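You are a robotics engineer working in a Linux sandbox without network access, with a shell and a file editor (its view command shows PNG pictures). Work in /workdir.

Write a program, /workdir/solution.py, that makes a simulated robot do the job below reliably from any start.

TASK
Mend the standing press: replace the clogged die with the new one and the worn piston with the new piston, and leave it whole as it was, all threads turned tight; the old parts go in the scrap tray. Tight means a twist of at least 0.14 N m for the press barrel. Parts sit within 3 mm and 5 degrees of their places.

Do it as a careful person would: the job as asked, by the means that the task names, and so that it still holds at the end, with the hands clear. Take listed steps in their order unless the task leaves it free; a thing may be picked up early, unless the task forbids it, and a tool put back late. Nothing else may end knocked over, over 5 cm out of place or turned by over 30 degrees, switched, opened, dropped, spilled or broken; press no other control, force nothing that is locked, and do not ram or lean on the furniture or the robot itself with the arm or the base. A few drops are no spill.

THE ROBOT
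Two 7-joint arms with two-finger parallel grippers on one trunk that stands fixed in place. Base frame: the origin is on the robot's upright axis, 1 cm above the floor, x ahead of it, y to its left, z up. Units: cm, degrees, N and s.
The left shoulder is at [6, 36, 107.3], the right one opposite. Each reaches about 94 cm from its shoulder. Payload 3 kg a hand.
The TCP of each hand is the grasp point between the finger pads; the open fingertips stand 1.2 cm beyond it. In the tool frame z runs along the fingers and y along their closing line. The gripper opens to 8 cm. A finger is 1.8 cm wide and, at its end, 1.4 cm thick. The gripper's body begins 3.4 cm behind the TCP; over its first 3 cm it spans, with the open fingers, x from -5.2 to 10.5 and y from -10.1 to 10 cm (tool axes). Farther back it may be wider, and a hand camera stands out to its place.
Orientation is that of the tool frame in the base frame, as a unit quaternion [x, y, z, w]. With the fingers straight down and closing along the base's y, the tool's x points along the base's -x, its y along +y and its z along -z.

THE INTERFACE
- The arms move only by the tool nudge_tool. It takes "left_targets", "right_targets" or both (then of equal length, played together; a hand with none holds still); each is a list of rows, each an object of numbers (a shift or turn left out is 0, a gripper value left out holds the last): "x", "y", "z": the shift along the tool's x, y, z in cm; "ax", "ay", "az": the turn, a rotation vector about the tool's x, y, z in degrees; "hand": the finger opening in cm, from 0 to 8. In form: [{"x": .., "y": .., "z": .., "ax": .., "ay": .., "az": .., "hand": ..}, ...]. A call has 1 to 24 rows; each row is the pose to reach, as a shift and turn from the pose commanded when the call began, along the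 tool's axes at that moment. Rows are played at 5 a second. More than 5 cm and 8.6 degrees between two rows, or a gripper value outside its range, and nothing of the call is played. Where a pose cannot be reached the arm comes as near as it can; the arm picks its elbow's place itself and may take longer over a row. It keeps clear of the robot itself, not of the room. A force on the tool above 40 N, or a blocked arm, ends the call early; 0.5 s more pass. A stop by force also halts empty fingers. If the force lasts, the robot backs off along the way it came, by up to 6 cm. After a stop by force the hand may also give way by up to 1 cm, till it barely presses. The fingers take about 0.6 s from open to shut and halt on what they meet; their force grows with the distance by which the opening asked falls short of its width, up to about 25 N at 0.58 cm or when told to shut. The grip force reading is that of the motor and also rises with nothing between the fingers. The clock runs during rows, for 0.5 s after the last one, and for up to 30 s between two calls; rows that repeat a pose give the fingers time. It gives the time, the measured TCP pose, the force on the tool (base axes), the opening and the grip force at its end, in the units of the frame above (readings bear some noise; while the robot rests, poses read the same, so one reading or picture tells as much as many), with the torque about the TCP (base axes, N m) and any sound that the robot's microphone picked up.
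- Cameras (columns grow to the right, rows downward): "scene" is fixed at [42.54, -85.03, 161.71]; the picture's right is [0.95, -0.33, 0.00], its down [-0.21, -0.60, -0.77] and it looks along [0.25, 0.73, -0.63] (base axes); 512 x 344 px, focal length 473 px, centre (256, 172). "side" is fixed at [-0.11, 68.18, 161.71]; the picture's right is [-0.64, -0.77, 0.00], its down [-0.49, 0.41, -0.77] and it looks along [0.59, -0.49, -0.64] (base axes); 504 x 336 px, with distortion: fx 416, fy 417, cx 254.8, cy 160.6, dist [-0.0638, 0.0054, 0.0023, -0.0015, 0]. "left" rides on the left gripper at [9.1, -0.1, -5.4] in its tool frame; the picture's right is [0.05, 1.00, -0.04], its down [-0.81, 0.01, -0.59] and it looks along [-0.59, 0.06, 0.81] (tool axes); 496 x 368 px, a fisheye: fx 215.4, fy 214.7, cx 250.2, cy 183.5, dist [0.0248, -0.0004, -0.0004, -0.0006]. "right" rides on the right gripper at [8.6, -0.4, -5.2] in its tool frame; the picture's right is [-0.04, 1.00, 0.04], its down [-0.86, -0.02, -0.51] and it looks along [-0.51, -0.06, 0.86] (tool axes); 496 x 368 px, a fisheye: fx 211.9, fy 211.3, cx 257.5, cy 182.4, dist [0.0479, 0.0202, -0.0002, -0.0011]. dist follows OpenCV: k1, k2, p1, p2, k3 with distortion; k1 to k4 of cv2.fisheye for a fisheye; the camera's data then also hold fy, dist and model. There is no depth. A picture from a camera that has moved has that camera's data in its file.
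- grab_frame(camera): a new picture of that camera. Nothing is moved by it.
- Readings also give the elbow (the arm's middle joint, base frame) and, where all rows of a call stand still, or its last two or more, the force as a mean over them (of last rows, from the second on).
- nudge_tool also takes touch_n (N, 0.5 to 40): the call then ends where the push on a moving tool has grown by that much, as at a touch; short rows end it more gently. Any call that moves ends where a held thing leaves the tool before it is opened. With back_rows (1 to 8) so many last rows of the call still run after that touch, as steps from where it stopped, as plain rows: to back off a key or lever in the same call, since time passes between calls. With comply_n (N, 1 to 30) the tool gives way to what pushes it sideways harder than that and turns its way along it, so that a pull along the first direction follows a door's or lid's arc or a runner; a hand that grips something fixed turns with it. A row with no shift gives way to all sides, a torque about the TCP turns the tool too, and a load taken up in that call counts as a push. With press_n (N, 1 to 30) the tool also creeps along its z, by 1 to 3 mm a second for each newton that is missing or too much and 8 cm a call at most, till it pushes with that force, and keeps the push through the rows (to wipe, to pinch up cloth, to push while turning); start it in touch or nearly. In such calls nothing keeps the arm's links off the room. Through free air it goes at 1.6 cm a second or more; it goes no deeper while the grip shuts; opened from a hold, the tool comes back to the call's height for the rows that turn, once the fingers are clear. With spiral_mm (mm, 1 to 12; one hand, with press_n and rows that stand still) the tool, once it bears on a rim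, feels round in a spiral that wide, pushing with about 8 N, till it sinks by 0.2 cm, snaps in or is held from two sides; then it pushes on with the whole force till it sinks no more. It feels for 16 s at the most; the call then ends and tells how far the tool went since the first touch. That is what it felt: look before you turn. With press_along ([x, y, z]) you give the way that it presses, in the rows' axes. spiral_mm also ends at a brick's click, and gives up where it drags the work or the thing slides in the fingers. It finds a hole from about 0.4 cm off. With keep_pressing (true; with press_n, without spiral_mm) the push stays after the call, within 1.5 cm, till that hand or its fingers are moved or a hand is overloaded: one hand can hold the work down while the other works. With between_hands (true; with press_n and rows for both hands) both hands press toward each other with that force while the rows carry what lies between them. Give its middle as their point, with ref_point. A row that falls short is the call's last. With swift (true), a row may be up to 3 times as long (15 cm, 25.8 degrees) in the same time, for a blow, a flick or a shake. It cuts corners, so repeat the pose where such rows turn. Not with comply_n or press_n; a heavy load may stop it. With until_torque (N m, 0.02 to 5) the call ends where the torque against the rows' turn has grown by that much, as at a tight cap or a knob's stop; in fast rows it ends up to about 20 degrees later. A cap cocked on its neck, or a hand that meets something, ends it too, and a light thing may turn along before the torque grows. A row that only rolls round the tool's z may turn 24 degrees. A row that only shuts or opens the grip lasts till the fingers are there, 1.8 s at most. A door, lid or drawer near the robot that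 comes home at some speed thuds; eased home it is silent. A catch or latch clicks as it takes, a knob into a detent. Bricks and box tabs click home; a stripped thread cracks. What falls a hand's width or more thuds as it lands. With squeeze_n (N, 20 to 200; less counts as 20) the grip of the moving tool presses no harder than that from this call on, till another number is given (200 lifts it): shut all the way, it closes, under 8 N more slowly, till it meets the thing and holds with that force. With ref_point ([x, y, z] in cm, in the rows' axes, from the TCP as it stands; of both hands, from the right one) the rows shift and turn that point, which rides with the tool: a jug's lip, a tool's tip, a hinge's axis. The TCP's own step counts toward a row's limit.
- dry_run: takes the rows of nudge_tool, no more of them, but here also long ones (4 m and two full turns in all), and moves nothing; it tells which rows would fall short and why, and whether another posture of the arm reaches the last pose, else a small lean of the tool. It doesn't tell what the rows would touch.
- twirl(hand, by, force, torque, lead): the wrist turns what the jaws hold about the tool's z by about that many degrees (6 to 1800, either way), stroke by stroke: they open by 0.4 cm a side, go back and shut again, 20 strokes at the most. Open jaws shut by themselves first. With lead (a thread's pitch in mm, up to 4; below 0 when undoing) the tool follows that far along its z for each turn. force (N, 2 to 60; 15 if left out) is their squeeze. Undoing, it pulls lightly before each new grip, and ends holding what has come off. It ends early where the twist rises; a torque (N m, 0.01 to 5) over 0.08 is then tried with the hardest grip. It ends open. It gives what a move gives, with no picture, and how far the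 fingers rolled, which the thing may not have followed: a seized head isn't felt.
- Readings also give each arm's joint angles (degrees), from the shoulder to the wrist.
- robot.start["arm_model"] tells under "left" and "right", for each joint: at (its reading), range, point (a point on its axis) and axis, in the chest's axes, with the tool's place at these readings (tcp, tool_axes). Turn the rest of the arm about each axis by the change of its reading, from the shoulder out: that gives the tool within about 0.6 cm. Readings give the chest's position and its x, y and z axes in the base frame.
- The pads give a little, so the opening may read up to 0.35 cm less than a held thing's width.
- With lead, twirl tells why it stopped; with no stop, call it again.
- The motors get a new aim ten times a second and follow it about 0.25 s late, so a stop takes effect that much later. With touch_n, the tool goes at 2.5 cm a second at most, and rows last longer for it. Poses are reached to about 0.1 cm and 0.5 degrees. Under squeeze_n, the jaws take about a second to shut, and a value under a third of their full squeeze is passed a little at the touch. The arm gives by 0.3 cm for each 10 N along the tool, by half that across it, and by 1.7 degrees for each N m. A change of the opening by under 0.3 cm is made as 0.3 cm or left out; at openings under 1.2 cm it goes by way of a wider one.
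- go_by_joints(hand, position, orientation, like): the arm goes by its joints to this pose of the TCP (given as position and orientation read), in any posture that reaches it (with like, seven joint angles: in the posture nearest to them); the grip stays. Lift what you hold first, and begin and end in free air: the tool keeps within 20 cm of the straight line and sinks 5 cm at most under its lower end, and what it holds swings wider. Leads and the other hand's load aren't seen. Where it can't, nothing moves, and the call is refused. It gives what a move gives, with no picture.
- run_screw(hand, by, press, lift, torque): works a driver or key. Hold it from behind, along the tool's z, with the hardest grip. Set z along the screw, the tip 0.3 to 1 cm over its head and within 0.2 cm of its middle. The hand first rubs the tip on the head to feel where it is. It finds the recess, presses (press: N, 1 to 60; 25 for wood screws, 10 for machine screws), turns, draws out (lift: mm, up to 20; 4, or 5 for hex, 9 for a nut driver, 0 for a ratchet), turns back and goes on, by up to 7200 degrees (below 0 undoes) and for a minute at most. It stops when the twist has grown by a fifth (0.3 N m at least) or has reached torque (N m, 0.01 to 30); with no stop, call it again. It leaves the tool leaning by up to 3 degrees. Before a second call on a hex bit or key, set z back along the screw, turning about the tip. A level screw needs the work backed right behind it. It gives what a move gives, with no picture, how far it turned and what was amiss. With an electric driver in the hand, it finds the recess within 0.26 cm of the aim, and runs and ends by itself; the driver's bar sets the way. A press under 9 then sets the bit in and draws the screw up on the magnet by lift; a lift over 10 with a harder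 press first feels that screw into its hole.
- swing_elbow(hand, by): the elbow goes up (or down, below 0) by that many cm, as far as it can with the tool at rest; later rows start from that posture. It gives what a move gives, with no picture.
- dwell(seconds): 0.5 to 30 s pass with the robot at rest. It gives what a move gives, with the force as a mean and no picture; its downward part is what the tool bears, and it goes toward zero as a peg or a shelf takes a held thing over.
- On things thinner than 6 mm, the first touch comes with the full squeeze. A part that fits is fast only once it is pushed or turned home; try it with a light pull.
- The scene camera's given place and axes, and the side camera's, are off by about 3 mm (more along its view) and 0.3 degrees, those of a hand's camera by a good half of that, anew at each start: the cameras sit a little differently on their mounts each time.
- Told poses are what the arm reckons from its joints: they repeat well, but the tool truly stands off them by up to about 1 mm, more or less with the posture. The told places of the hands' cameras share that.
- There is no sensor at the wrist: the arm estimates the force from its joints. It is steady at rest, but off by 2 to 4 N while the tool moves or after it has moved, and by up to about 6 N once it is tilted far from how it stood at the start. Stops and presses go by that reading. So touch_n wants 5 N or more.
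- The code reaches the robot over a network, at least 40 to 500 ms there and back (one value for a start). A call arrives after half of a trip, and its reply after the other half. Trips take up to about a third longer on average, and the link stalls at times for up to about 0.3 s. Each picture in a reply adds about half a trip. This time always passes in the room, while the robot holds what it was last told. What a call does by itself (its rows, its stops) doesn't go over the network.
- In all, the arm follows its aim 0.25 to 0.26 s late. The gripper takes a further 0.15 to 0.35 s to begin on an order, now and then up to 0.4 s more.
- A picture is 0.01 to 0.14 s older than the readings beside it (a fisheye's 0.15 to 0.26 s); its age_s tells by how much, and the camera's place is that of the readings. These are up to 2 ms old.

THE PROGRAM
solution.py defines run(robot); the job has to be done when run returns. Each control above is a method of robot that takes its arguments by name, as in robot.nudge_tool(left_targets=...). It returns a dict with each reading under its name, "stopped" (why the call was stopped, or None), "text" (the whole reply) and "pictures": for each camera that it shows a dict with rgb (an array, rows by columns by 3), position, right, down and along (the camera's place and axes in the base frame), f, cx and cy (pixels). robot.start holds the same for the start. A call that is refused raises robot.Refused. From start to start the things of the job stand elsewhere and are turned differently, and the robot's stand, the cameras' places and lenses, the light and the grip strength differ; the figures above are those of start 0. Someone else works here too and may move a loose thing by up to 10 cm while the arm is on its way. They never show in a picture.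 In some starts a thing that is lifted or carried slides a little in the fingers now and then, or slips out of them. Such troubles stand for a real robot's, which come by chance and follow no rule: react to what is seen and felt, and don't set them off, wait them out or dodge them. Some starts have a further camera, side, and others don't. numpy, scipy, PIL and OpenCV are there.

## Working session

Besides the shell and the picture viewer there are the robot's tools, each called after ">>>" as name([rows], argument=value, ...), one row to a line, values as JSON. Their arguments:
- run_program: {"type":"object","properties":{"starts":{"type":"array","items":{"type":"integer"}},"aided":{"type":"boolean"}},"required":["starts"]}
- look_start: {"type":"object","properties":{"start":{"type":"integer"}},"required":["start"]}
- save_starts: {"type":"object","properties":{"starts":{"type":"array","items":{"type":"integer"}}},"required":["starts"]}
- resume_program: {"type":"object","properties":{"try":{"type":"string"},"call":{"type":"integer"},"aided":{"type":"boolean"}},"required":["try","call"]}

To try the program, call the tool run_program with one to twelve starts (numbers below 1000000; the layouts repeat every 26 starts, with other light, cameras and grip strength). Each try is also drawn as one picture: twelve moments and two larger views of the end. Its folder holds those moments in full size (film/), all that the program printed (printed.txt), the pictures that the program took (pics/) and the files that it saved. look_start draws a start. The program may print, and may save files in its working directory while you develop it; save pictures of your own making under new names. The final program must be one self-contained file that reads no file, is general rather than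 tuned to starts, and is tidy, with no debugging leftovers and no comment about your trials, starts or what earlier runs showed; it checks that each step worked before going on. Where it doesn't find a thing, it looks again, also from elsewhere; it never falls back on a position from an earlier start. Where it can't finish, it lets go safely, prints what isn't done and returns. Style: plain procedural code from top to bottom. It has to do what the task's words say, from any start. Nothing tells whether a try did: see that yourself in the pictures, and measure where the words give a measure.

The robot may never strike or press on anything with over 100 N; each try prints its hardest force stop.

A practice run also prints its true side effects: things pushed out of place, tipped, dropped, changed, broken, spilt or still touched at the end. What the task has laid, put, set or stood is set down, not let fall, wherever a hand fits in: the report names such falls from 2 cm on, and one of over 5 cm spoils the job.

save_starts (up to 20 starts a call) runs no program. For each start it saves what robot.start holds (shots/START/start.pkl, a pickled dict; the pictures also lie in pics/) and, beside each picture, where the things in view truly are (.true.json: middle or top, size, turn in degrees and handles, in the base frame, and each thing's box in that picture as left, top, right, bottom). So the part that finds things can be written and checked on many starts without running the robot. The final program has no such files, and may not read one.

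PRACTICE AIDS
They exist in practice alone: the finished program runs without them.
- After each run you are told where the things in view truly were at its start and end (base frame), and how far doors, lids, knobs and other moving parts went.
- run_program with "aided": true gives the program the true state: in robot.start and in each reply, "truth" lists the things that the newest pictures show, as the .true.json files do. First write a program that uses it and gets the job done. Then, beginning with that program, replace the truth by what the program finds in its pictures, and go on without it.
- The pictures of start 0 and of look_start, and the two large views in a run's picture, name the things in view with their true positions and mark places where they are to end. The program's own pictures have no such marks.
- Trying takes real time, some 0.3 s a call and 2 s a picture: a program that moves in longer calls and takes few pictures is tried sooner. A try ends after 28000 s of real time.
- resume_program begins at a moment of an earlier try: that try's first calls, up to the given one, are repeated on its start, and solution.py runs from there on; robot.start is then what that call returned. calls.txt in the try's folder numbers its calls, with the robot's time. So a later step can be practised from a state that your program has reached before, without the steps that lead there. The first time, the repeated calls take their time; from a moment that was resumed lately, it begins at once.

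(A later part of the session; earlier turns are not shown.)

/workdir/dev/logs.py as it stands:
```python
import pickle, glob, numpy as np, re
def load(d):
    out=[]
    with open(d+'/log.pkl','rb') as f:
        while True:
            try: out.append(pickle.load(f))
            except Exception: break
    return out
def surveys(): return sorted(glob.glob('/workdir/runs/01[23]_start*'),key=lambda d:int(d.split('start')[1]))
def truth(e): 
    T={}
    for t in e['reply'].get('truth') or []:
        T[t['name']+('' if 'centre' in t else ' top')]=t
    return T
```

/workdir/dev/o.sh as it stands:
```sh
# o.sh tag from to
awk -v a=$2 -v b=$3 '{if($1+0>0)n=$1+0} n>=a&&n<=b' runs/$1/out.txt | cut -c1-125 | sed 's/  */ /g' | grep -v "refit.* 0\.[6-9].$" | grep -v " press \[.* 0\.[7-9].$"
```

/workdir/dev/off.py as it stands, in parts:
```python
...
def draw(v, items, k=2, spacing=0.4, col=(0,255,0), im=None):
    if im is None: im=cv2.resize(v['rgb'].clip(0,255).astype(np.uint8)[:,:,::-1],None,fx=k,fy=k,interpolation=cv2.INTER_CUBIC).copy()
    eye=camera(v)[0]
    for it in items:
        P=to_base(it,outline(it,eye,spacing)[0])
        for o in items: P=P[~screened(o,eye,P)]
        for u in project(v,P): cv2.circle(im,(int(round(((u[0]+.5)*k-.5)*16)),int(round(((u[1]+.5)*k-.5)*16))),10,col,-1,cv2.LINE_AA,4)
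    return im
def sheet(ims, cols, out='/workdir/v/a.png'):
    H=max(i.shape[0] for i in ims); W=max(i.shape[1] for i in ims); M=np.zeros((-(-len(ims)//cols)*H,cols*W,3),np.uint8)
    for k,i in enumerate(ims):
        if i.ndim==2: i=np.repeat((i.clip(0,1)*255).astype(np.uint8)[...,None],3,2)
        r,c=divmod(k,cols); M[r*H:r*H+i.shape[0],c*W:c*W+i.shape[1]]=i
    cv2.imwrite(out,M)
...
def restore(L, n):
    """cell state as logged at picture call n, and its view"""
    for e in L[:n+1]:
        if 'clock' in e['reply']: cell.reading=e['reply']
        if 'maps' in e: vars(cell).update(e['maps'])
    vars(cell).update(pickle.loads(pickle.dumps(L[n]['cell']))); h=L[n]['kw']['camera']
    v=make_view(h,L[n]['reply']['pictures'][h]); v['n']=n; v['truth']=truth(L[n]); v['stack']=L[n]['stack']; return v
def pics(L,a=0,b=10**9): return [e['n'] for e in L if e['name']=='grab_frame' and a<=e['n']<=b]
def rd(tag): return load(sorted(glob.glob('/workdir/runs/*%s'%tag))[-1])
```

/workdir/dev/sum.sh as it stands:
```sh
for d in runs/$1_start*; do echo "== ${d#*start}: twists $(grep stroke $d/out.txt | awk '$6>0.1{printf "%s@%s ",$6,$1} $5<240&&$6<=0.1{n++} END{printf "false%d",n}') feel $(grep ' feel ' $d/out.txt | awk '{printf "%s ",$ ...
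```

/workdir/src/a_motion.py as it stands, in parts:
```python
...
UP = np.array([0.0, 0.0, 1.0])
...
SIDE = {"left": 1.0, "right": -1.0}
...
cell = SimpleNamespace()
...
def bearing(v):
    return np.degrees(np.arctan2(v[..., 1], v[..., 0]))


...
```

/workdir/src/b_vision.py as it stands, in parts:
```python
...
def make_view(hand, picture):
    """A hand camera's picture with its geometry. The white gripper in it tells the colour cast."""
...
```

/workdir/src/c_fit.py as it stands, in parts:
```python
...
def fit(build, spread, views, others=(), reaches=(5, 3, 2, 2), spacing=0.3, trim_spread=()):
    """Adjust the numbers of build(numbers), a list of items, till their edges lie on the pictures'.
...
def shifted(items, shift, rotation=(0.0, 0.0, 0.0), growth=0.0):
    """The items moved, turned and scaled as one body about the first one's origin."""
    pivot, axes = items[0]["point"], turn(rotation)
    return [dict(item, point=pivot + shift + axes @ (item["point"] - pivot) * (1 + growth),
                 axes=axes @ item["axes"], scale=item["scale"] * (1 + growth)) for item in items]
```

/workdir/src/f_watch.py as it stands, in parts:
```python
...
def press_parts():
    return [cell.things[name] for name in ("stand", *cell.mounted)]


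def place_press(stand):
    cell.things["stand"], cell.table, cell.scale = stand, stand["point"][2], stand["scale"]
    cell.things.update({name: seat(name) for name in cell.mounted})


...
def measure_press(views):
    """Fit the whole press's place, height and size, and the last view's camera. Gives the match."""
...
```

>>> run_program(starts=[220,221,222,223,224,225,226,227,228,229,230,231])

```text
start 220: the program ran to its end; ended at 1002 s after 596 calls; force stops 0; side effects: none; picture: runs/024_start220/film.png
truly, at the start (base frame, cm): press stand middle [63.5, 0.9, 81.2], turned -90.0 degrees; new die middle [66.1, 18.5, 73.9], turned 27.0 degrees; new piston middle [74.9, 29.2, 78.1], turned -160.0 degrees; press bar middle [63.5, 0.9, 87.9], turned -90.0 degrees; press barrel middle [63.5, 0.9, 81.5], turned -90.0 degrees; worn piston middle [63.5, 0.9, 83.5], turned -90.0 degrees; scrap tray top [73.1, -23.0, 73.5], turned -93.0 degrees; spares block middle [72.2, 26.7, 74.6], turned -78.0 degrees; folded red t-shirt middle [66.7, 46.6, 76.2], turned -85.0 degrees; scrap tray middle [73.1, -23.0, 74.6], turned -93.0 degrees; folded white t-shirt middle [66.4, 47.0, 74.2], turned -87.0 degrees; metal ring mould middle [74.9, -1.3, 74.1], turned -95.0 degrees
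truly, at the end (base frame, cm): press stand middle [63.5, 0.9, 81.2], turned -90.0 degrees; new die middle [63.5, 1.0, 79.1], turned 86.0 degrees; new piston middle [63.5, 1.0, 83.5], turned 169.0 degrees; press bar middle [63.6, 1.0, 87.9], turned -90.0 degrees; press barrel middle [63.5, 0.9, 81.5], turned -51.0 degrees; clogged die middle [75.9, -23.1, 74.3], turned -160.0 degrees; worn piston middle [70.2, -24.0, 77.2], turned -100.0 degrees; scrap tray top [73.1, -23.0, 73.5], turned -93.0 degrees; folded red t-shirt middle [66.7, 46.6, 76.2], turned -85.0 degrees; folded white t-shirt middle [66.4, 47.0, 74.2], turned -87.0 degrees; square tray middle [70.4, -45.8, 74.5], turned -83.0 degrees
The press is mended. | 597 calls 1201 s

start 221: the program ran to its end; ended at 933 s after 593 calls; force stops 0; side effects: none; picture: runs/024_start221/film.png
truly, at the start (base frame, cm): press stand middle [63.7, 13.2, 81.9], turned -83.0 degrees; new die middle [81.6, 19.7, 74.6], turned 10.0 degrees; new piston middle [77.3, 24.1, 78.7], turned -74.0 degrees; press bar middle [63.7, 13.2, 88.6], turned -83.0 degrees; press barrel middle [63.7, 13.2, 82.2], turned -83.0 degrees; worn piston middle [63.7, 13.2, 84.2], turned -83.0 degrees; scrap tray top [74.9, -21.0, 74.2], turned -88.0 degrees; folded red t-shirt middle [71.9, 48.1, 76.9], turned -86.0 degrees; folded white t-shirt middle [71.6, 48.4, 74.8], turned -89.0 degrees; spares block middle [75.7, 24.8, 75.3], turned -109.0 degrees
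truly, at the end (base frame, cm): press stand middle [63.9, 13.2, 81.9], turned -83.0 degrees; new die middle [63.8, 13.2, 79.8], turned -22.0 degrees; new piston middle [63.9, 13.2, 84.2], turned -88.0 degrees; press bar middle [63.9, 13.2, 88.6], turned 97.0 degrees; press barrel middle [63.9, 13.2, 82.2], turned 62.0 degrees; clogged die middle [72.6, -20.7, 74.9], turned 39.0 degrees; worn piston middle [77.1, -17.0, 77.9], turned -100.0 degrees; scrap tray top [74.9, -21.0, 74.2], turned -88.0 degrees; folded red t-shirt middle [71.9, 48.1, 76.9], turned -86.0 degrees; folded white t-shirt middle [71.6, 48.4, 74.8], turned -89.0 degrees; square tray middle [72.9, -44.9, 75.2], turned -82.0 degrees
The press is mended. | 594 calls 1156 s

start 222: the program ran to its end; ended at 899 s after 568 calls; force stops 0; side effects: none; picture: runs/024_start222/film.png
truly, at the start (base frame, cm): press stand middle [62.9, 12.1, 82.3], turned -72.0 degrees; new die middle [71.2, 35.1, 76.7], turned -31.0 degrees; new piston middle [62.7, 32.1, 78.2], turned 150.0 degrees; press bar middle [62.9, 12.1, 88.5], turned -72.0 degrees; press barrel middle [62.9, 12.1, 82.6], turned -72.0 degrees; worn piston middle [62.9, 12.1, 84.4], turned -72.0 degrees; scrap tray top [80.5, -8.3, 75.2], turned -62.0 degrees; scrap tray middle [80.5, -8.3, 76.1], turned -62.0 degrees
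truly, at the end (base frame, cm): press stand middle [62.9, 12.2, 82.3], turned -72.0 degrees; new die middle [62.9, 12.2, 80.4], turned -44.0 degrees; new piston middle [62.9, 12.2, 84.4], turned 158.0 degrees; press bar middle [62.9, 12.3, 88.5], turned -72.0 degrees; press barrel middle [62.9, 12.2, 82.6], turned -29.0 degrees; clogged die middle [82.7, -7.1, 75.9], turned -108.0 degrees; worn piston middle [76.4, -7.5, 78.6], turned -90.0 degrees; scrap tray top [80.5, -8.3, 75.2], turned -62.0 degrees; folded red t-shirt middle [58.3, 56.1, 77.9], turned -76.0 degrees; folded white t-shirt middle [58.0, 56.4, 75.9], turned -79.0 degrees; spares block middle [67.5, 37.9, 76.2], turned -69.0 degrees
The press is mended. | 569 calls 1108 s

start 223: the program ran to its end; ended at 984 s after 582 calls; force stops 0; side effects: none; picture: runs/024_start223/film.png
truly, at the start (base frame, cm): press stand middle [64.6, 6.2, 81.3], turned -83.0 degrees; new die middle [77.2, 28.4, 75.9], turned -10.0 degrees; new piston middle [78.2, 18.2, 77.4], turned -157.0 degrees; press bar middle [64.6, 6.2, 87.3], turned -83.0 degrees; press barrel middle [64.6, 6.2, 81.6], turned -83.0 degrees; worn piston middle [64.6, 6.2, 83.4], turned -83.0 degrees; scrap tray top [72.7, -19.8, 74.6], turned -90.0 degrees; scrap tray middle [72.7, -19.8, 75.6], turned -90.0 degrees; spares block middle [74.0, 28.2, 75.5], turned -89.0 degrees
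truly, at the end (base frame, cm): press stand middle [64.6, 6.4, 81.3], turned -85.0 degrees; new die middle [64.6, 6.5, 79.5], turned -22.0 degrees; new piston middle [64.6, 6.5, 83.4], turned -172.0 degrees; press bar middle [64.6, 6.4, 87.3], turned -84.0 degrees; press barrel middle [64.6, 6.4, 81.6], turned -98.0 degrees; clogged die middle [75.8, -19.5, 75.2], turned -120.0 degrees; worn piston middle [69.2, -17.8, 77.8], turned -103.0 degrees; scrap tray top [72.7, -19.8, 74.6], turned -90.0 degrees; square tray middle [66.1, -42.9, 75.6], turned -92.0 degrees; folded red t-shirt middle [72.6, 47.8, 77.3], turned -91.0 degrees; folded white t-shirt middle [72.3, 48.2, 75.2], turned -94.0 degrees
The press is mended. | 583 calls 1152 s

start 224: the program ran to its end; ended at 1006 s after 633 calls; force stops 0; side effects: none; picture: runs/024_start224/film.png
truly, at the start (base frame, cm): press stand middle [63.6, 5.3, 81.0], turned -85.0 degrees; new die middle [70.6, 19.9, 75.3], turned -163.0 degrees; new piston middle [73.5, 29.6, 78.1], turned 119.0 degrees; press bar middle [63.6, 5.3, 87.2], turned -85.0 degrees; press barrel middle [63.6, 5.3, 81.3], turned -85.0 degrees; worn piston middle [63.6, 5.3, 83.1], turned -85.0 degrees; scrap tray top [77.5, -19.6, 73.9], turned -109.0 degrees; scrap tray middle [77.5, -19.6, 74.8], turned -109.0 degrees; spares block middle [73.3, 26.2, 74.8], turned -93.0 degrees
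truly, at the end (base frame, cm): press stand middle [63.9, 5.4, 81.0], turned -89.0 degrees; new die middle [64.0, 5.4, 79.0], turned 89.0 degrees; new piston middle [63.9, 5.3, 83.1], turned 100.0 degrees; press bar middle [63.9, 5.3, 87.2], turned -88.0 degrees; press barrel middle [63.9, 5.4, 81.3], turned 28.0 degrees; clogged die middle [79.1, -16.8, 74.5], turned -81.0 degrees; worn piston middle [80.3, -23.5, 77.3], turned -120.0 degrees; scrap tray top [77.5, -19.6, 73.9], turned -109.0 degrees; folded red t-shirt middle [70.8, 49.0, 76.6], turned -86.0 degrees; folded white t-shirt middle [70.5, 49.4, 74.5], turned -88.0 degrees; square tray middle [72.8, -41.9, 74.8], turned -87.0 degrees
The press is mended. | 634 calls 1234 s

start 225: the program ran to its end; ended at 1191 s after 668 calls; force stops 0; side effects: none; picture: runs/024_start225/film.png
truly, at the start (base frame, cm): press stand middle [71.1, 15.9, 82.0], turned -74.0 degrees; new die middle [73.0, 40.2, 75.9], turned -33.0 degrees; new piston middle [81.9, 30.1, 75.3], turned -163.0 degrees; press bar middle [71.1, 15.9, 88.7], turned -74.0 degrees; press barrel middle [71.1, 15.9, 82.3], turned -74.0 degrees; worn piston middle [71.1, 15.9, 84.3], turned -74.0 degrees; scrap tray top [82.3, -5.4, 74.2], turned -72.0 degrees; spares block middle [74.8, 40.9, 75.3], turned -71.0 degrees; folded red t-shirt middle [67.2, 59.8, 77.0], turned -76.0 degrees
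truly, at the end (base frame, cm): press stand middle [71.2, 16.0, 82.0], turned -74.0 degrees; new die middle [71.2, 15.9, 79.9], turned -167.0 degrees; new piston middle [71.2, 15.9, 84.3], turned 173.0 degrees; press bar middle [71.2, 15.9, 88.7], turned -74.0 degrees; press barrel middle [71.2, 16.0, 82.3], turned 79.0 degrees; clogged die middle [79.0, -6.5, 75.0], turned -39.0 degrees; worn piston middle [86.0, -3.8, 77.9], turned -100.0 degrees; scrap tray top [82.3, -5.4, 74.2], turned -72.0 degrees; folded red t-shirt middle [67.2, 59.8, 77.0], turned -76.0 degrees; folded white t-shirt middle [66.8, 60.1, 74.9], turned -79.0 degrees; spares block middle [74.8, 40.9, 75.3], turned -71.0 degrees
The press is mended. | 669 calls 1396 s

start 226: the program ran to its end; ended at 1169 s after 572 calls; force stops 0; side effects: none; picture: runs/024_start226/film.png
truly, at the start (base frame, cm): press stand middle [65.4, 9.3, 81.6], turned -76.0 degrees; new die middle [66.6, 28.3, 75.0], turned -172.0 degrees; new piston middle [77.4, 35.7, 78.7], turned -73.0 degrees; press bar middle [65.4, 9.3, 87.5], turned -76.0 degrees; press barrel middle [65.4, 9.3, 81.8], turned -76.0 degrees; worn piston middle [65.4, 9.3, 83.6], turned -76.0 degrees; scrap tray top [80.8, -10.3, 74.7], turned -88.0 degrees; scrap tray middle [80.8, -10.3, 75.7], turned -88.0 degrees; metal ring mould middle [76.7, 7.2, 75.4], turned -94.0 degrees
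truly, at the end (base frame, cm): press stand middle [65.5, 9.5, 81.6], turned -81.0 degrees; new die middle [65.5, 9.5, 79.7], turned -153.0 degrees; new piston middle [65.5, 9.5, 83.6], turned -94.0 degrees; press bar middle [65.5, 9.4, 87.5], turned -80.0 degrees; press barrel middle [65.5, 9.5, 81.8], turned 13.0 degrees; clogged die middle [79.3, -10.0, 75.4], turned -110.0 degrees; worn piston middle [82.9, -13.4, 78.0], turned -90.0 degrees; scrap tray top [80.8, -10.3, 74.7], turned -88.0 degrees; folded red t-shirt middle [67.3, 54.9, 77.5], turned -83.0 degrees; folded white t-shirt middle [66.9, 55.2, 75.4], turned -86.0 degrees; square tray middle [73.1, -38.1, 75.7], turned -89.0 degrees; spares block middle [74.5, 35.9, 75.7], turned -83.0 degrees
The press is mended. | 573 calls 1370 s

start 227: the program ran to its end; ended at 976 s after 556 calls; force stops 0; side effects: none; picture: runs/024_start227/film.png
truly, at the start (base frame, cm): press stand middle [68.0, 7.1, 82.9], turned -116.0 degrees; new die middle [78.1, 22.9, 76.7], turned 176.0 degrees; new piston middle [84.4, 23.5, 79.7], turned 94.0 degrees; press bar middle [68.0, 7.1, 89.6], turned -116.0 degrees; press barrel middle [68.0, 7.1, 83.2], turned -116.0 degrees; worn piston middle [68.0, 7.1, 85.2], turned -116.0 degrees; scrap tray top [72.0, -19.6, 75.1], turned -95.0 degrees; scrap tray middle [72.0, -19.6, 76.0], turned -95.0 degrees; metal ring mould middle [78.6, -0.7, 75.8], turned -112.0 degrees; square tray middle [61.7, -40.4, 76.0], turned -103.0 degrees; metal ring mould middle [81.1, -34.1, 75.8], turned 167.0 degrees; ring post middle [91.2, -36.6, 81.2], turned -111.0 degrees
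truly, at the end (base frame, cm): press stand middle [68.1, 7.2, 82.9], turned -116.0 degrees; new die middle [68.0, 7.2, 80.7], turned -90.0 degrees; new piston middle [68.1, 7.1, 85.2], turned 78.0 degrees; press bar middle [68.1, 7.2, 89.6], turned -116.0 degrees; press barrel middle [68.1, 7.2, 83.1], turned -22.0 degrees; clogged die middle [75.8, -19.2, 75.8], turned -130.0 degrees; worn piston middle [68.3, -17.1, 78.8], turned -130.0 degrees; scrap tray top [72.0, -19.6, 75.1], turned -95.0 degrees; square tray middle [61.7, -40.4, 76.0], turned -103.0 degrees
The press is mended. | 557 calls 1179 s

start 228: the program ran to its end; ended at 2469 s after 1154 calls; force stops 0; side effects: none; picture: runs/024_start228/film.png
truly, at the start (base frame, cm): press stand middle [73.1, 12.0, 81.2], turned -73.0 degrees; new die middle [72.0, 39.6, 74.5], turned -131.0 degrees; new piston middle [77.9, 33.9, 74.5], turned 87.0 degrees; press bar middle [73.1, 12.0, 87.9], turned -73.0 degrees; press barrel middle [73.1, 12.0, 81.5], turned -73.0 degrees; worn piston middle [73.1, 12.0, 83.5], turned -73.0 degrees; scrap tray top [74.6, -12.2, 73.5], turned -90.0 degrees; spares block middle [67.6, 35.4, 74.6], turned -74.0 degrees; folded red t-shirt middle [61.0, 56.1, 76.2], turned -78.0 degrees
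truly, at the end (base frame, cm): press stand middle [73.2, 12.0, 81.2], turned -73.0 degrees; new die middle [73.2, 12.0, 79.1], turned -36.0 degrees; new piston middle [73.2, 12.0, 83.5], turned -71.0 degrees; press bar middle [73.3, 12.0, 87.9], turned -73.0 degrees; press barrel middle [73.2, 12.0, 81.5], turned 36.0 degrees; clogged die middle [72.2, -10.7, 74.2], turned -31.0 degrees; worn piston middle [77.6, -9.0, 77.2], turned -80.0 degrees; scrap tray top [74.7, -12.2, 73.5], turned -90.0 degrees; folded red t-shirt middle [61.1, 56.9, 76.2], turned -76.0 degrees; folded white t-shirt middle [60.8, 57.0, 74.2], turned -79.0 degrees; spares block middle [67.5, 35.3, 74.6], turned -74.0 degrees
The press is mended. | 1155 calls 2390 s

start 229: the program ran to its end; ended at 1962 s after 1049 calls; force stops 0; side effects: none; picture: runs/024_start229/film.png
truly, at the start (base frame, cm): press stand middle [77.2, 15.3, 80.8], turned -73.0 degrees; new die middle [67.7, 35.6, 75.1], turned -140.0 degrees; new piston middle [76.1, 38.6, 76.7], turned -45.0 degrees; press bar middle [77.2, 15.3, 87.1], turned -73.0 degrees; press barrel middle [77.2, 15.3, 81.1], turned -73.0 degrees; worn piston middle [77.2, 15.3, 83.0], turned -73.0 degrees; scrap tray top [74.2, -10.1, 73.6], turned -74.0 degrees; spares block middle [69.7, 37.5, 74.6], turned -73.0 degrees; scrap tray middle [74.2, -10.1, 74.5], turned -74.0 degrees; square tray middle [73.1, -33.4, 74.7], turned -84.0 degrees
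truly, at the end (base frame, cm): press stand middle [77.2, 16.0, 80.8], turned -73.0 degrees; new die middle [67.7, 35.6, 75.1], turned -140.0 degrees; new piston middle [76.1, 38.6, 76.7], turned -45.0 degrees; press bar middle [64.6, 11.7, 73.9], turned -63.0 degrees; press barrel middle [82.1, 34.1, 76.6], turned -38.0 degrees; clogged die middle [77.6, -9.3, 74.3], turned -148.0 degrees; worn piston middle [70.8, -8.1, 77.1], turned -100.0 degrees; scrap tray top [74.2, -10.1, 73.6], turned -74.0 degrees; folded red t-shirt middle [66.3, 57.3, 76.3], turned -83.0 degrees; folded white t-shirt middle [66.0, 57.6, 74.2], turned -85.0 degrees; spares block middle [69.7, 37.5, 74.6], turned -73.0 degrees; square tray middle [73.1, -33.4, 74.7], turned -84.0 degrees
Stopped, as too many tries. Not done: install new die, tighten barrel, install new piston, | 1050 calls 1912 s

start 230: the program ran to its end; ended at 1467 s after 852 calls; force stops 0; side effects: none; picture: runs/024_start230/film.png
truly, at the start (base frame, cm): press stand middle [68.5, -7.5, 81.1], turned -91.0 degrees; new die middle [83.9, 20.7, 75.2], turned 136.0 degrees; new piston middle [72.8, 14.1, 74.6], turned 119.0 degrees; press bar middle [68.5, -7.5, 87.5], turned -91.0 degrees; press barrel middle [68.5, -7.5, 81.4], turned -91.0 degrees; worn piston middle [68.5, -7.5, 83.3], turned -91.0 degrees; scrap tray top [82.4, -26.6, 73.7], turned -97.0 degrees; spares block middle [81.5, 16.7, 74.7], turned -73.0 degrees; folded red t-shirt middle [78.9, 38.6, 76.4], turned -91.0 degrees
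truly, at the end (base frame, cm): press stand middle [68.5, -7.3, 81.1], turned -91.0 degrees; new die middle [68.5, -7.4, 79.0], turned 35.0 degrees; new piston middle [68.5, -7.4, 83.3], turned -78.0 degrees; press bar middle [68.4, -7.3, 87.5], turned -92.0 degrees; press barrel middle [68.5, -7.3, 81.4], turned -114.0 degrees; clogged die middle [82.4, -29.3, 74.4], turned 120.0 degrees; worn piston middle [79.3, -23.4, 77.2], turned -120.0 degrees; scrap tray top [82.4, -26.6, 73.7], turned -97.0 degrees; square tray middle [71.8, -53.4, 74.7], turned -95.0 degrees
The press is mended. | 853 calls 1591 s

start 231: the program ran to its end; ended at 978 s after 589 calls; force stops 0; side effects: none; picture: runs/024_start231/film.png
truly, at the start (base frame, cm): press stand middle [59.8, 14.9, 82.1], turned -79.0 degrees; new die middle [72.2, 30.8, 75.8], turned 178.0 degrees; new piston middle [68.4, 27.4, 78.9], turned 122.0 degrees; press bar middle [59.8, 14.9, 89.1], turned -79.0 degrees; press barrel middle [59.8, 14.9, 82.5], turned -79.0 degrees; worn piston middle [59.8, 14.9, 84.5], turned -79.0 degrees; scrap tray top [71.7, -8.1, 74.2], turned -97.0 degrees; scrap tray middle [71.7, -8.1, 75.2], turned -97.0 degrees; folded red t-shirt middle [61.6, 54.7, 76.9], turned -79.0 degrees
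truly, at the end (base frame, cm): press stand middle [59.7, 15.1, 82.1], turned -79.0 degrees; new die middle [59.8, 15.0, 80.0], turned 117.0 degrees; new piston middle [59.8, 15.1, 84.5], turned 113.0 degrees; press bar middle [59.8, 15.1, 89.1], turned -79.0 degrees; press barrel middle [59.7, 15.1, 82.4], turned -171.0 degrees; clogged die middle [72.3, -5.2, 75.0], turned -60.0 degrees; worn piston middle [75.0, -11.2, 78.0], turned -100.0 degrees; scrap tray top [71.7, -8.1, 74.2], turned -97.0 degrees; folded red t-shirt middle [61.6, 54.7, 76.9], turned -79.0 degrees; folded white t-shirt middle [61.3, 55.1, 74.8], turned -81.0 degrees; spares block middle [69.5, 34.1, 75.3], turned -91.0 degrees; square tray middle [74.7, -35.2, 75.2], turned -80.0 degrees
The press is mended. | 590 calls 1210 s
```

```bash
cd /workdir; sh dev/sum.sh 024 2>&1 | cut -c1-200
```

```text
== 220: twists 0.14@454 0.16@465 0.13@478 0.20@491 0.21@501 false0 feel 0.16 -0.02 -0.02 -0.01 -0.02  pecks 3 2 3 3 bumps 
== 221: twists 0.19@478 0.19@491 0.27@504 false8 feel 0.03 -0.00 -0.03 0.02 0.00  pecks 3 2 3 3 bumps 
== 222: twists 0.16@465 0.32@477 false5 feel -0.09 0.02 -0.00 0.03 0.01  pecks 3 2 3 3 bumps 
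== 223: twists 0.21@458 0.30@469 false0 feel 0.24 -0.01 -0.02 -0.00 -0.03  pecks 3 2 3 0 3 bumps 
   294 install new die: lifting the new die was stopped ( the held thing left the tool; the commanded pose is no
== 224: twists 0.11@484 0.15@495 0.17@507 0.14@519 0.19@546 false9 feel 0.14 -0.03 -0.03 -0.01 -0.01  pecks 3 2 3 3 bumps 
== 225: twists 0.17@498 0.20@511 0.34@521 false3 feel 0.09 -0.00 -0.01 0.00 0.00  pecks 3 2 3 3 bumps 
== 226: twists 0.16@434 0.17@454 0.27@480 false3 feel -0.02 0.04 0.00 0.03 0.04  pecks 3 2 3 3 bumps 
== 227: twists 0.23@462 false1 feel 0.22 0.02 -0.01 0.02 0.01  pecks 3 2 3 3 bumps 
== 228: twists 0.32@977 false1 feel -0.28 -0.03 -0.02 -0.01 0.00  pecks 3 5 3 0 3 bumps 
   318 install new die: the left hand stopped on its way ( the held thing left the tool; the commanded pose is n
   354 install new die: the hand met something on its way to the new die
   394 install new die: the new die had to be pushed free
   431 install new die: the hand met something on its way to the new die
   468 install new die: the new die had to be pushed free
   504 install new die: the hand met something on its way to the new die
   545 install new die: the new die had to be pushed free
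   582 install new die: the hand met something on its way to the new die
   619 install new die: the new die had to be pushed free
   656 install new die: the new die had to be pushed free
   691 install new die: the new die had to be pushed free
   728 install new die: the new die had to be pushed free
== 229: twists false0 feel -0.15  pecks 0 bumps 
   402 scrap clogged die: not seen in place: worn piston
   451 install new die: there is no way to move the new die as it lies
   481 install new die: there is no way to move the new die as it lies
   504 install new die: there is no way to move the new die as it lies
   529 install new die: there is no way to move the new die as it lies
   574 install new die: there is no way to move the new die as it lies
   596 install new die: there is no way to move the new die as it lies
   620 install new die: there is no way to move the new die as it lies
   643 install new die: there is no way to move the new die as it lies
   668 install new die: there is no way to move the new die as it lies
   692 install new die: there is no way to move the new die as it lies
   715 install new die: there is no way to move the new die as it lies
== 230: twists 0.27@473 false2 feel 0.07 0.02 0.02 0.01 0.00  pecks 3 3 3 3 bumps 
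   518 install new piston: the left hand stopped on its way (the arm fell short)
   525 install new piston: the hand met something on its way to the new piston
   594 install new piston: the hand met something on its way to the new piston
   626 install new piston: the hand met something on its way to the new piston
   656 install new piston: the new piston had to be pushed free
   716 install new piston: the hand met something on its way to the new piston
== 231: twists 0.16@454 0.18@465 0.19@476 0.16@487 0.21@499 false0 feel 0.03 0.01 -0.00 -0.02 0.01  pecks 4 2 3 3 bumps 
```

```bash
cd /workdir && sh dev/o.sh 024_start229 0 110 | head -30; sh dev/o.sh 024_start229 395 500; cat dev/show.py; cat dev/t_hold.py
```

```text
1 == survey t0
35 lower left -> -0.15
36 feel left -> -0.15
52 find_tray -> [ 74.5 -10. 73.08] t0
52 locate block -> [69.13 37.5 73.08] t0 0.56
52 locate new piston -> [76.2 38.98 76.23] t2 0.52
52 locate new die -> [97.37 55.61 79.7 ] t45 0.54
52 locate block -> [69.13 37.5 73.08] t0 0.56
69 locate new piston -> [76.06 38.6 76.55] t174 0.49
70 == seek new piston t167
80 locate new piston -> [76.22 38.52 76.1 ] t3 0.53
91 locate new piston -> [76.1 38.62 76.1 ] t0 0.53
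102 locate new die -> [94.87 55.97 74.67] t39 0.45
103 == seek new die t222
396 grasp [-0.1 -0. 1.09] p-10.1 w2.85
398 == set_down t723
402 check_grasp -> 0.14
402 grasp [-0.1 -0. 1.09] p-10.1 w2.85
402 refit worn piston [ 0.12 -0.16 -0. ] t0.0 0.38
scrap clogged die: not seen in place: worn piston
404 == seek worn piston t731
413 locate worn piston -> [70.75 -8.09 77.05] t0 0.84
422 locate worn piston -> [70.79 -8.1 76.93] t0 0.76
423 == scrap clogged die t766
423 == set_down t766
426 check_grasp -> 0.46
426 grasp [-0.09 -0. 1.54] p-10.1 w2.85
429 check_grasp -> 0.00
429 grasp [-0.09 -0. 1.54] p-10.1 w2.85
432 lower right -> -0.25
448 locate clogged die -> [77.59 -9.26 74.23] t0 0.88
451 == install new die t815
451 == put_aside new die t815
451 == shove new die t815
install new die: there is no way to move the new die as it lies
451 == seek new die t815
467 locate new die -> [67.66 35.62 73.73] t0 0.57
480 locate new die -> [67.6 35.62 74.34] t5 0.50
481 == install new die t873
481 == put_aside new die t873
481 == shove new die t873
install new die: there is no way to move the new die as it lies
481 == seek new die t873
492 locate new die -> [67.64 35.63 73.98] t13 0.50
exec(open('dev/off.py').read())
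ims=[]; k=1; r=None
for a in sys.argv[1:]:
    if 'start' in a: L=rd(a); continue
    if a[0]=='k': k=float(a[1:]); continue
    if a[0]=='r': r=int(a[1:]); continue
    for n in (pics(L,*map(int,a.split('-'))) if '-' in a else [pics(L,0,int(a))[-1]]):
        v=restore(L,n)
        if cell.held and 'grasp' in cell.held: cell.things[cell.held['name']]=in_hand(cell.held['grasp'],tool(cell.held['hand']))
        im=draw(v,list(cell.things.values()),k,.6)
        if r: im=cut(v,im,v['tool'][0]+2*v['tool'][1][:,2],k,r)
        ims.append(label(im,'%d %s'%(n,v['stack'][-2] if len(v['stack'])>1 else '')))
sheet(ims,max(1,min(len(ims),1500//ims[0].shape[1])))
exec(open('dev/off.py').read())
import time
for a in sys.argv[1:]:
    tag,n,name=a.split(':'); L=rd(tag); n=int(n); vs=[restore(L,k) for k in pics(L,0,n)[-3:]]
    it,sc=locate(name,vs,cell.things[name]['point'],14 if name=='bar' else 6); record(name,it); cell.tried=[]
    print(tag,name,it['point']-cell.table*UP,it['axes'][:,2])
    def s(h): return '%.1f %s %s yaw%.0f lean%s pitch%.0f off%s'%(h['cost'],h['hand'],h['point']-it['point'],*yaw_and_lean(h['hand'],h['point'],h['axes']),np.degrees(np.arctan2(-h['grasp'][1][0,2],-h['grasp'][1][2,2])),h['grasp'][0])
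    for lying in (False,True):
        t=time.time(); h=best_transfer(name,table_places(name,lying)); print(' lying',lying,'hand' in h and s(h),'%.0fs'%(time.time()-t))
    for h in picks(name,SIDE,[grasp_for(it['shape'],p,l) for p in range(-180,180,10) for l in (0,1)])[:0]: print('   ',s(h))
    for c,h,st,d,A,ro in pushes(name)[:1]: print('  push %.1f'%c,h,st-it['point'],d,ro,yaw_and_lean(h,st,A))
```

```bash
cd /workdir && sh dev/o.sh 024_start229 103 150 | head -8; python dev/show.py 024_start229 32 88 91 102 k2 r184 474-480
```

```text
103 == seek new die t222
112 locate new die -> [95.65 56.02 73.73] t0 0.50
123 locate new die -> [99.36 59.81 76.83] t23 0.39
134 locate new die -> [67.16 35.31 73.73] t0 0.53
147 locate new die -> [67.67 35.68 74.15] t7 0.42
```

View /workdir/v/a.png

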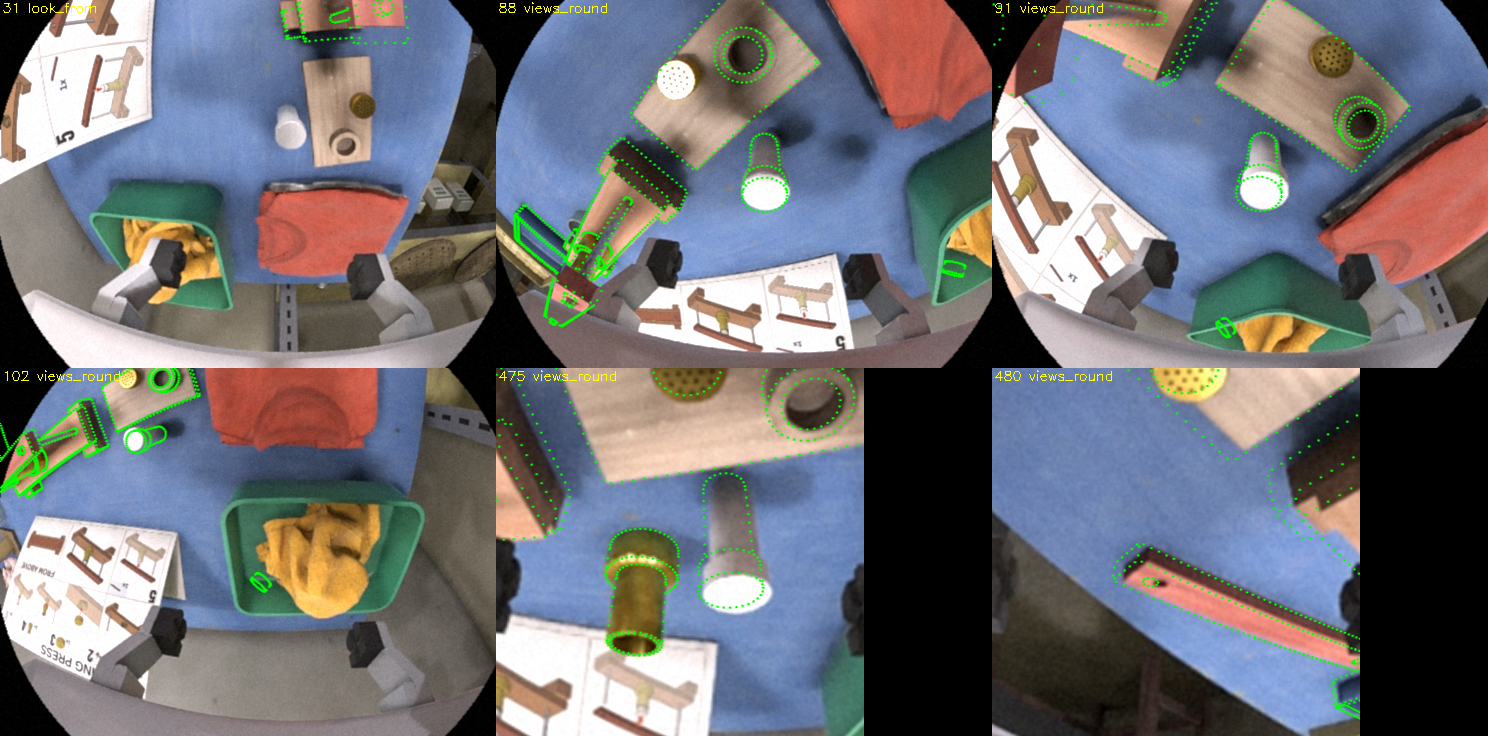

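```bash
cd /workdir && cat > dev/t_survey.py <<'E'
exec(open('dev/off.py').read())
def survey_views(L):
    sv=[n for n in pics(L) if L[n]['stack'][0]=='survey' and L[n]['stack'][1] in ('first_sight','look_from')]
    cell.reading=L[0]['reply']; cell.trim={h:np.zeros(6) for h in SIDE}; cell.casts={h:[[0,0]] for h in SIDE}
    V=[make_view(h,L[0]['reply']['pictures'][h]) for h in SIDE]+[restore(L,n) for n in sv]
    restore(L,sv[-13]); cell.trim={h:np.zeros(6) for h in SIDE}
    return V
if __name__=='__main__':
  for tag in sys.argv[1:]:
    L=rd(tag); V=survey_views(L); st=cell.things['stand']; print(tag,len(V),st['point'],st['scale'],bearing(st['axes'][:,0]))
    for k in range(len(V)-12,len(V)-4):
        s=measure_press(V[:k]); st=cell.things['stand']; print('%.2f'%s,st['point'],'%.3f %.1f'%(st['scale'],bearing(st['axes'][:,0])),cell.trim['left'])
    sheet([draw(v,press_parts(),1,0.6) for v in V[-14:-5]],3)
E
python dev/t_survey.py 024_start229
```

```text
024_start229 17 [77.02 15.53 73.01] 0.9905597513643696 106.72160642375295
0.88 [76.79 15.38 73.2 ] 0.988 106.8 [ 0.27 -0.31  0.   -0.01  0.15 -0.1 ]
0.84 [76.83 15.44 73.14] 0.990 106.9 [ 0.26 -0.26  0.    0.01  0.19 -0.14]
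0.83 [76.79 15.46 73.17] 0.992 107.0 [ 0.29 -0.28  0.   -0.01  0.23 -0.18]
0.77 [76.8  15.47 73.16] 0.993 107.0 [ 0.28 -0.28  0.   -0.01  0.25 -0.2 ]
0.71 [76.75 15.47 73.21] 0.991 107.0 [ 0.34 -0.26  0.   -0.04  0.22 -0.22]
0.67 [76.74 15.46 73.23] 0.991 107.0 [ 0.34 -0.26  0.   -0.03  0.2  -0.27]
0.66 [76.75 15.45 73.23] 0.991 107.0 [ 0.34 -0.26  0.   -0.04  0.19 -0.25]
0.65 [76.75 15.44 73.23] 0.990 107.0 [ 0.34 -0.25  0.   -0.05  0.18 -0.24]
```

View /workdir/v/a.png

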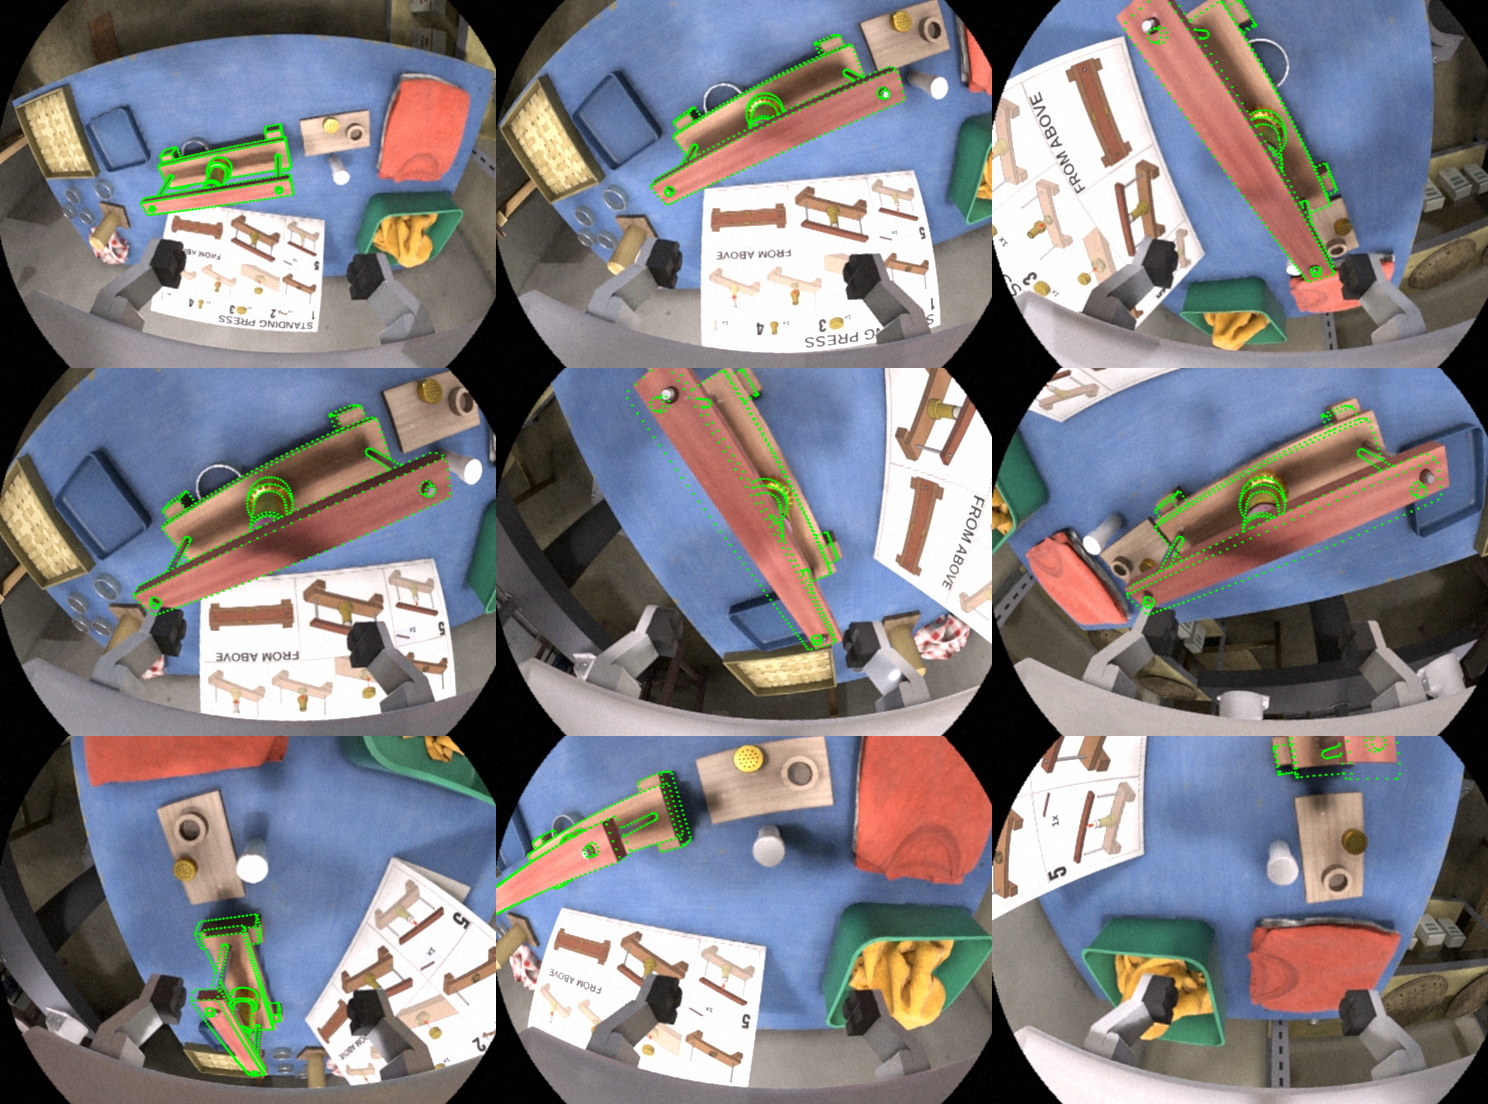

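```bash
cd /workdir && cat > /tmp/b.py <<'E'
import sys,time; args=sys.argv[1:]; sys.argv=sys.argv[:1]
exec(open('dev/t_survey.py').read())
for tag in args:
    L=rd(tag); V=survey_views(L); W=[v for v in V if v['hand']=='left']; out=[]; parts=press_parts(); t=time.time(); best=(0,)
    for x,y in ((0,0),(.3,.3),(.3,-.3),(-.3,.3),(-.3,-.3)):
        cell.trim['left']=np.array([x,y,0,0,0,0.])
        items,share=fit(lambda n: shifted(parts, n[:3], UP * n[3], n[4]), [1.5, 1.5, 1.5, 4, 0.04], W, reaches=(14,10, 7, 5, 3, 2, 2), spacing=0.6, trim_spread=[0.2, 0.2, 0.001, 0.1, 0.1, 0.1])
        out.append(share); best=max(best,(share,items[0],cell.trim['left']),key=lambda b:b[0])
    cell.trim['left']=best[2]; place_press(best[1])
    each=[fit(lambda n: press_parts(), [1e-4], [v], reaches=(2,), spacing=0.6)[1] for v in W]
    n=[n for n in pics(L) if L[n]['kw']['camera']=='right'][-1]
    print(tag[-3:],np.array(out),'min %.2f'%min(each[:-1]),best[2][[0,1,3,4,5]],L[n]['cell']['trim']['left'][[0,1,3,4,5]],'%.0fs'%(time.time()-t),flush=True)
E
(python /tmp/b.py $(ls runs | grep ^023) > /tmp/f1.txt 2>&1 &); python /tmp/b.py $(ls runs | grep ^024) > /tmp/f2.txt 2>&1; sleep 5; cat /tmp/f1.txt /tmp/f2.txt
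```

```text
208 [0.81 0.81 0.81 0.81 0.81] min 0.78 [-0.08 -0.01  0.02  0.16  0.05] [-0.07 -0.03  0.01  0.22  0.07] 14s
209 [0.88 0.88 0.88 0.88 0.88] min 0.82 [-0.09 -0.29 -0.07  0.14 -0.08] [-0.09 -0.3  -0.09  0.15 -0.1 ] 12s
210 [0.87 0.87 0.87 0.87 0.87] min 0.83 [ 0.28 -0.04  0.03  0.01  0.03] [ 0.27 -0.04  0.02 -0.01  0.02] 10s
211 [0.88 0.88 0.88 0.88 0.88] min 0.85 [-0.03 -0.11 -0.24  0.22 -0.07] [-0.02 -0.12 -0.27  0.26 -0.06] 14s
212 [0.86 0.86 0.86 0.86 0.86] min 0.85 [-0.   -0.23 -0.09  0.34 -0.1 ] [-0.   -0.24 -0.09  0.38 -0.1 ] 13s
213 [0.82 0.82 0.82 0.82 0.82] min 0.76 [-0.15 -0.09 -0.13  0.08  0.3 ] [-0.15 -0.1  -0.17  0.08  0.35] 14s
214 [0.85 0.85 0.85 0.85 0.85] min 0.82 [ 0.03 -0.17  0.02  0.2   0.11] [ 0.03 -0.18  0.03  0.25  0.12] 12s
215 [0.83 0.83 0.83 0.83 0.83] min 0.78 [ 0.24 -0.14 -0.04 -0.04  0.08] [ 0.24 -0.14 -0.06 -0.04  0.1 ] 14s
216 [0.86 0.86 0.86 0.86 0.86] min 0.82 [-0.03 -0.16 -0.1  -0.05  0.03] [-0.03 -0.16 -0.11 -0.05  0.04] 14s
217 [0.83 0.83 0.83 0.83 0.83] min 0.79 [ 0.13  0.11 -0.12  0.06  0.01] [ 0.14  0.11 -0.15  0.07  0.02] 15s
218 [0.84 0.84 0.84 0.84 0.84] min 0.78 [ 0.08  0.1  -0.12  0.08  0.02] [ 0.08  0.1  -0.14  0.09  0.03] 12s
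219 [0.85 0.85 0.85 0.85 0.85] min 0.82 [-0.01 -0.17 -0.07  0.09 -0.01] [ 0.01 -0.18 -0.08  0.13  0.  ] 14s
220 [0.86 0.86 0.86 0.86 0.86] min 0.83 [ 0.14 -0.02  0.02  0.24  0.16] [ 0.14 -0.03  0.01  0.29  0.17] 14s
221 [0.86 0.86 0.86 0.86 0.86] min 0.82 [ 0.08 -0.18 -0.02 -0.02 -0.11] [ 0.08 -0.18 -0.03 -0.02 -0.13] 12s
222 [0.85 0.85 0.85 0.85 0.85] min 0.80 [ 0.08 -0.03 -0.07  0.05 -0.09] [ 0.1  -0.04 -0.06  0.09 -0.11] 10s
223 [0.81 0.81 0.81 0.81 0.81] min 0.75 [ 0.12 -0.08 -0.36  0.1  -0.13] [ 0.14 -0.09 -0.41  0.14 -0.11] 14s
224 [0.84 0.84 0.84 0.84 0.84] min 0.81 [-0.03 -0.2   0.09  0.22 -0.22] [-0.03 -0.21  0.13  0.26 -0.25] 13s
225 [0.84 0.84 0.84 0.84 0.84] min 0.80 [ 0.06 -0.04 -0.17  0.28 -0.08] [ 0.06 -0.06 -0.2   0.33 -0.08] 14s
226 [0.86 0.86 0.86 0.86 0.86] min 0.80 [ 0.11 -0.04 -0.21  0.14 -0.1 ] [ 0.12 -0.06 -0.21  0.18 -0.12] 14s
227 [0.84 0.84 0.84 0.84 0.84] min 0.78 [ 0.2  -0.02  0.14  0.22  0.13] [ 0.19 -0.02  0.11  0.23  0.15] 13s
228 [0.86 0.86 0.86 0.86 0.86] min 0.82 [ 0.13 -0.03 -0.11  0.27 -0.19] [ 0.12 -0.02 -0.16  0.25 -0.2 ] 14s
229 [0.84 0.84 0.84 0.84 0.84] min 0.81 [-0.19 -0.32 -0.13 -0.02  0.04] [ 0.34 -0.25 -0.05  0.18 -0.24] 14s
230 [0.82 0.82 0.82 0.82 0.82] min 0.78 [ 0.16  0.08 -0.08  0.23 -0.12] [ 0.18  0.07 -0.06  0.27 -0.15] 14s
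231 [0.83 0.83 0.83 0.83 0.83] min 0.78 [-0.05  0.    0.15  0.11  0.1 ] [-0.06 -0.    0.16  0.13  0.12] 12s
```

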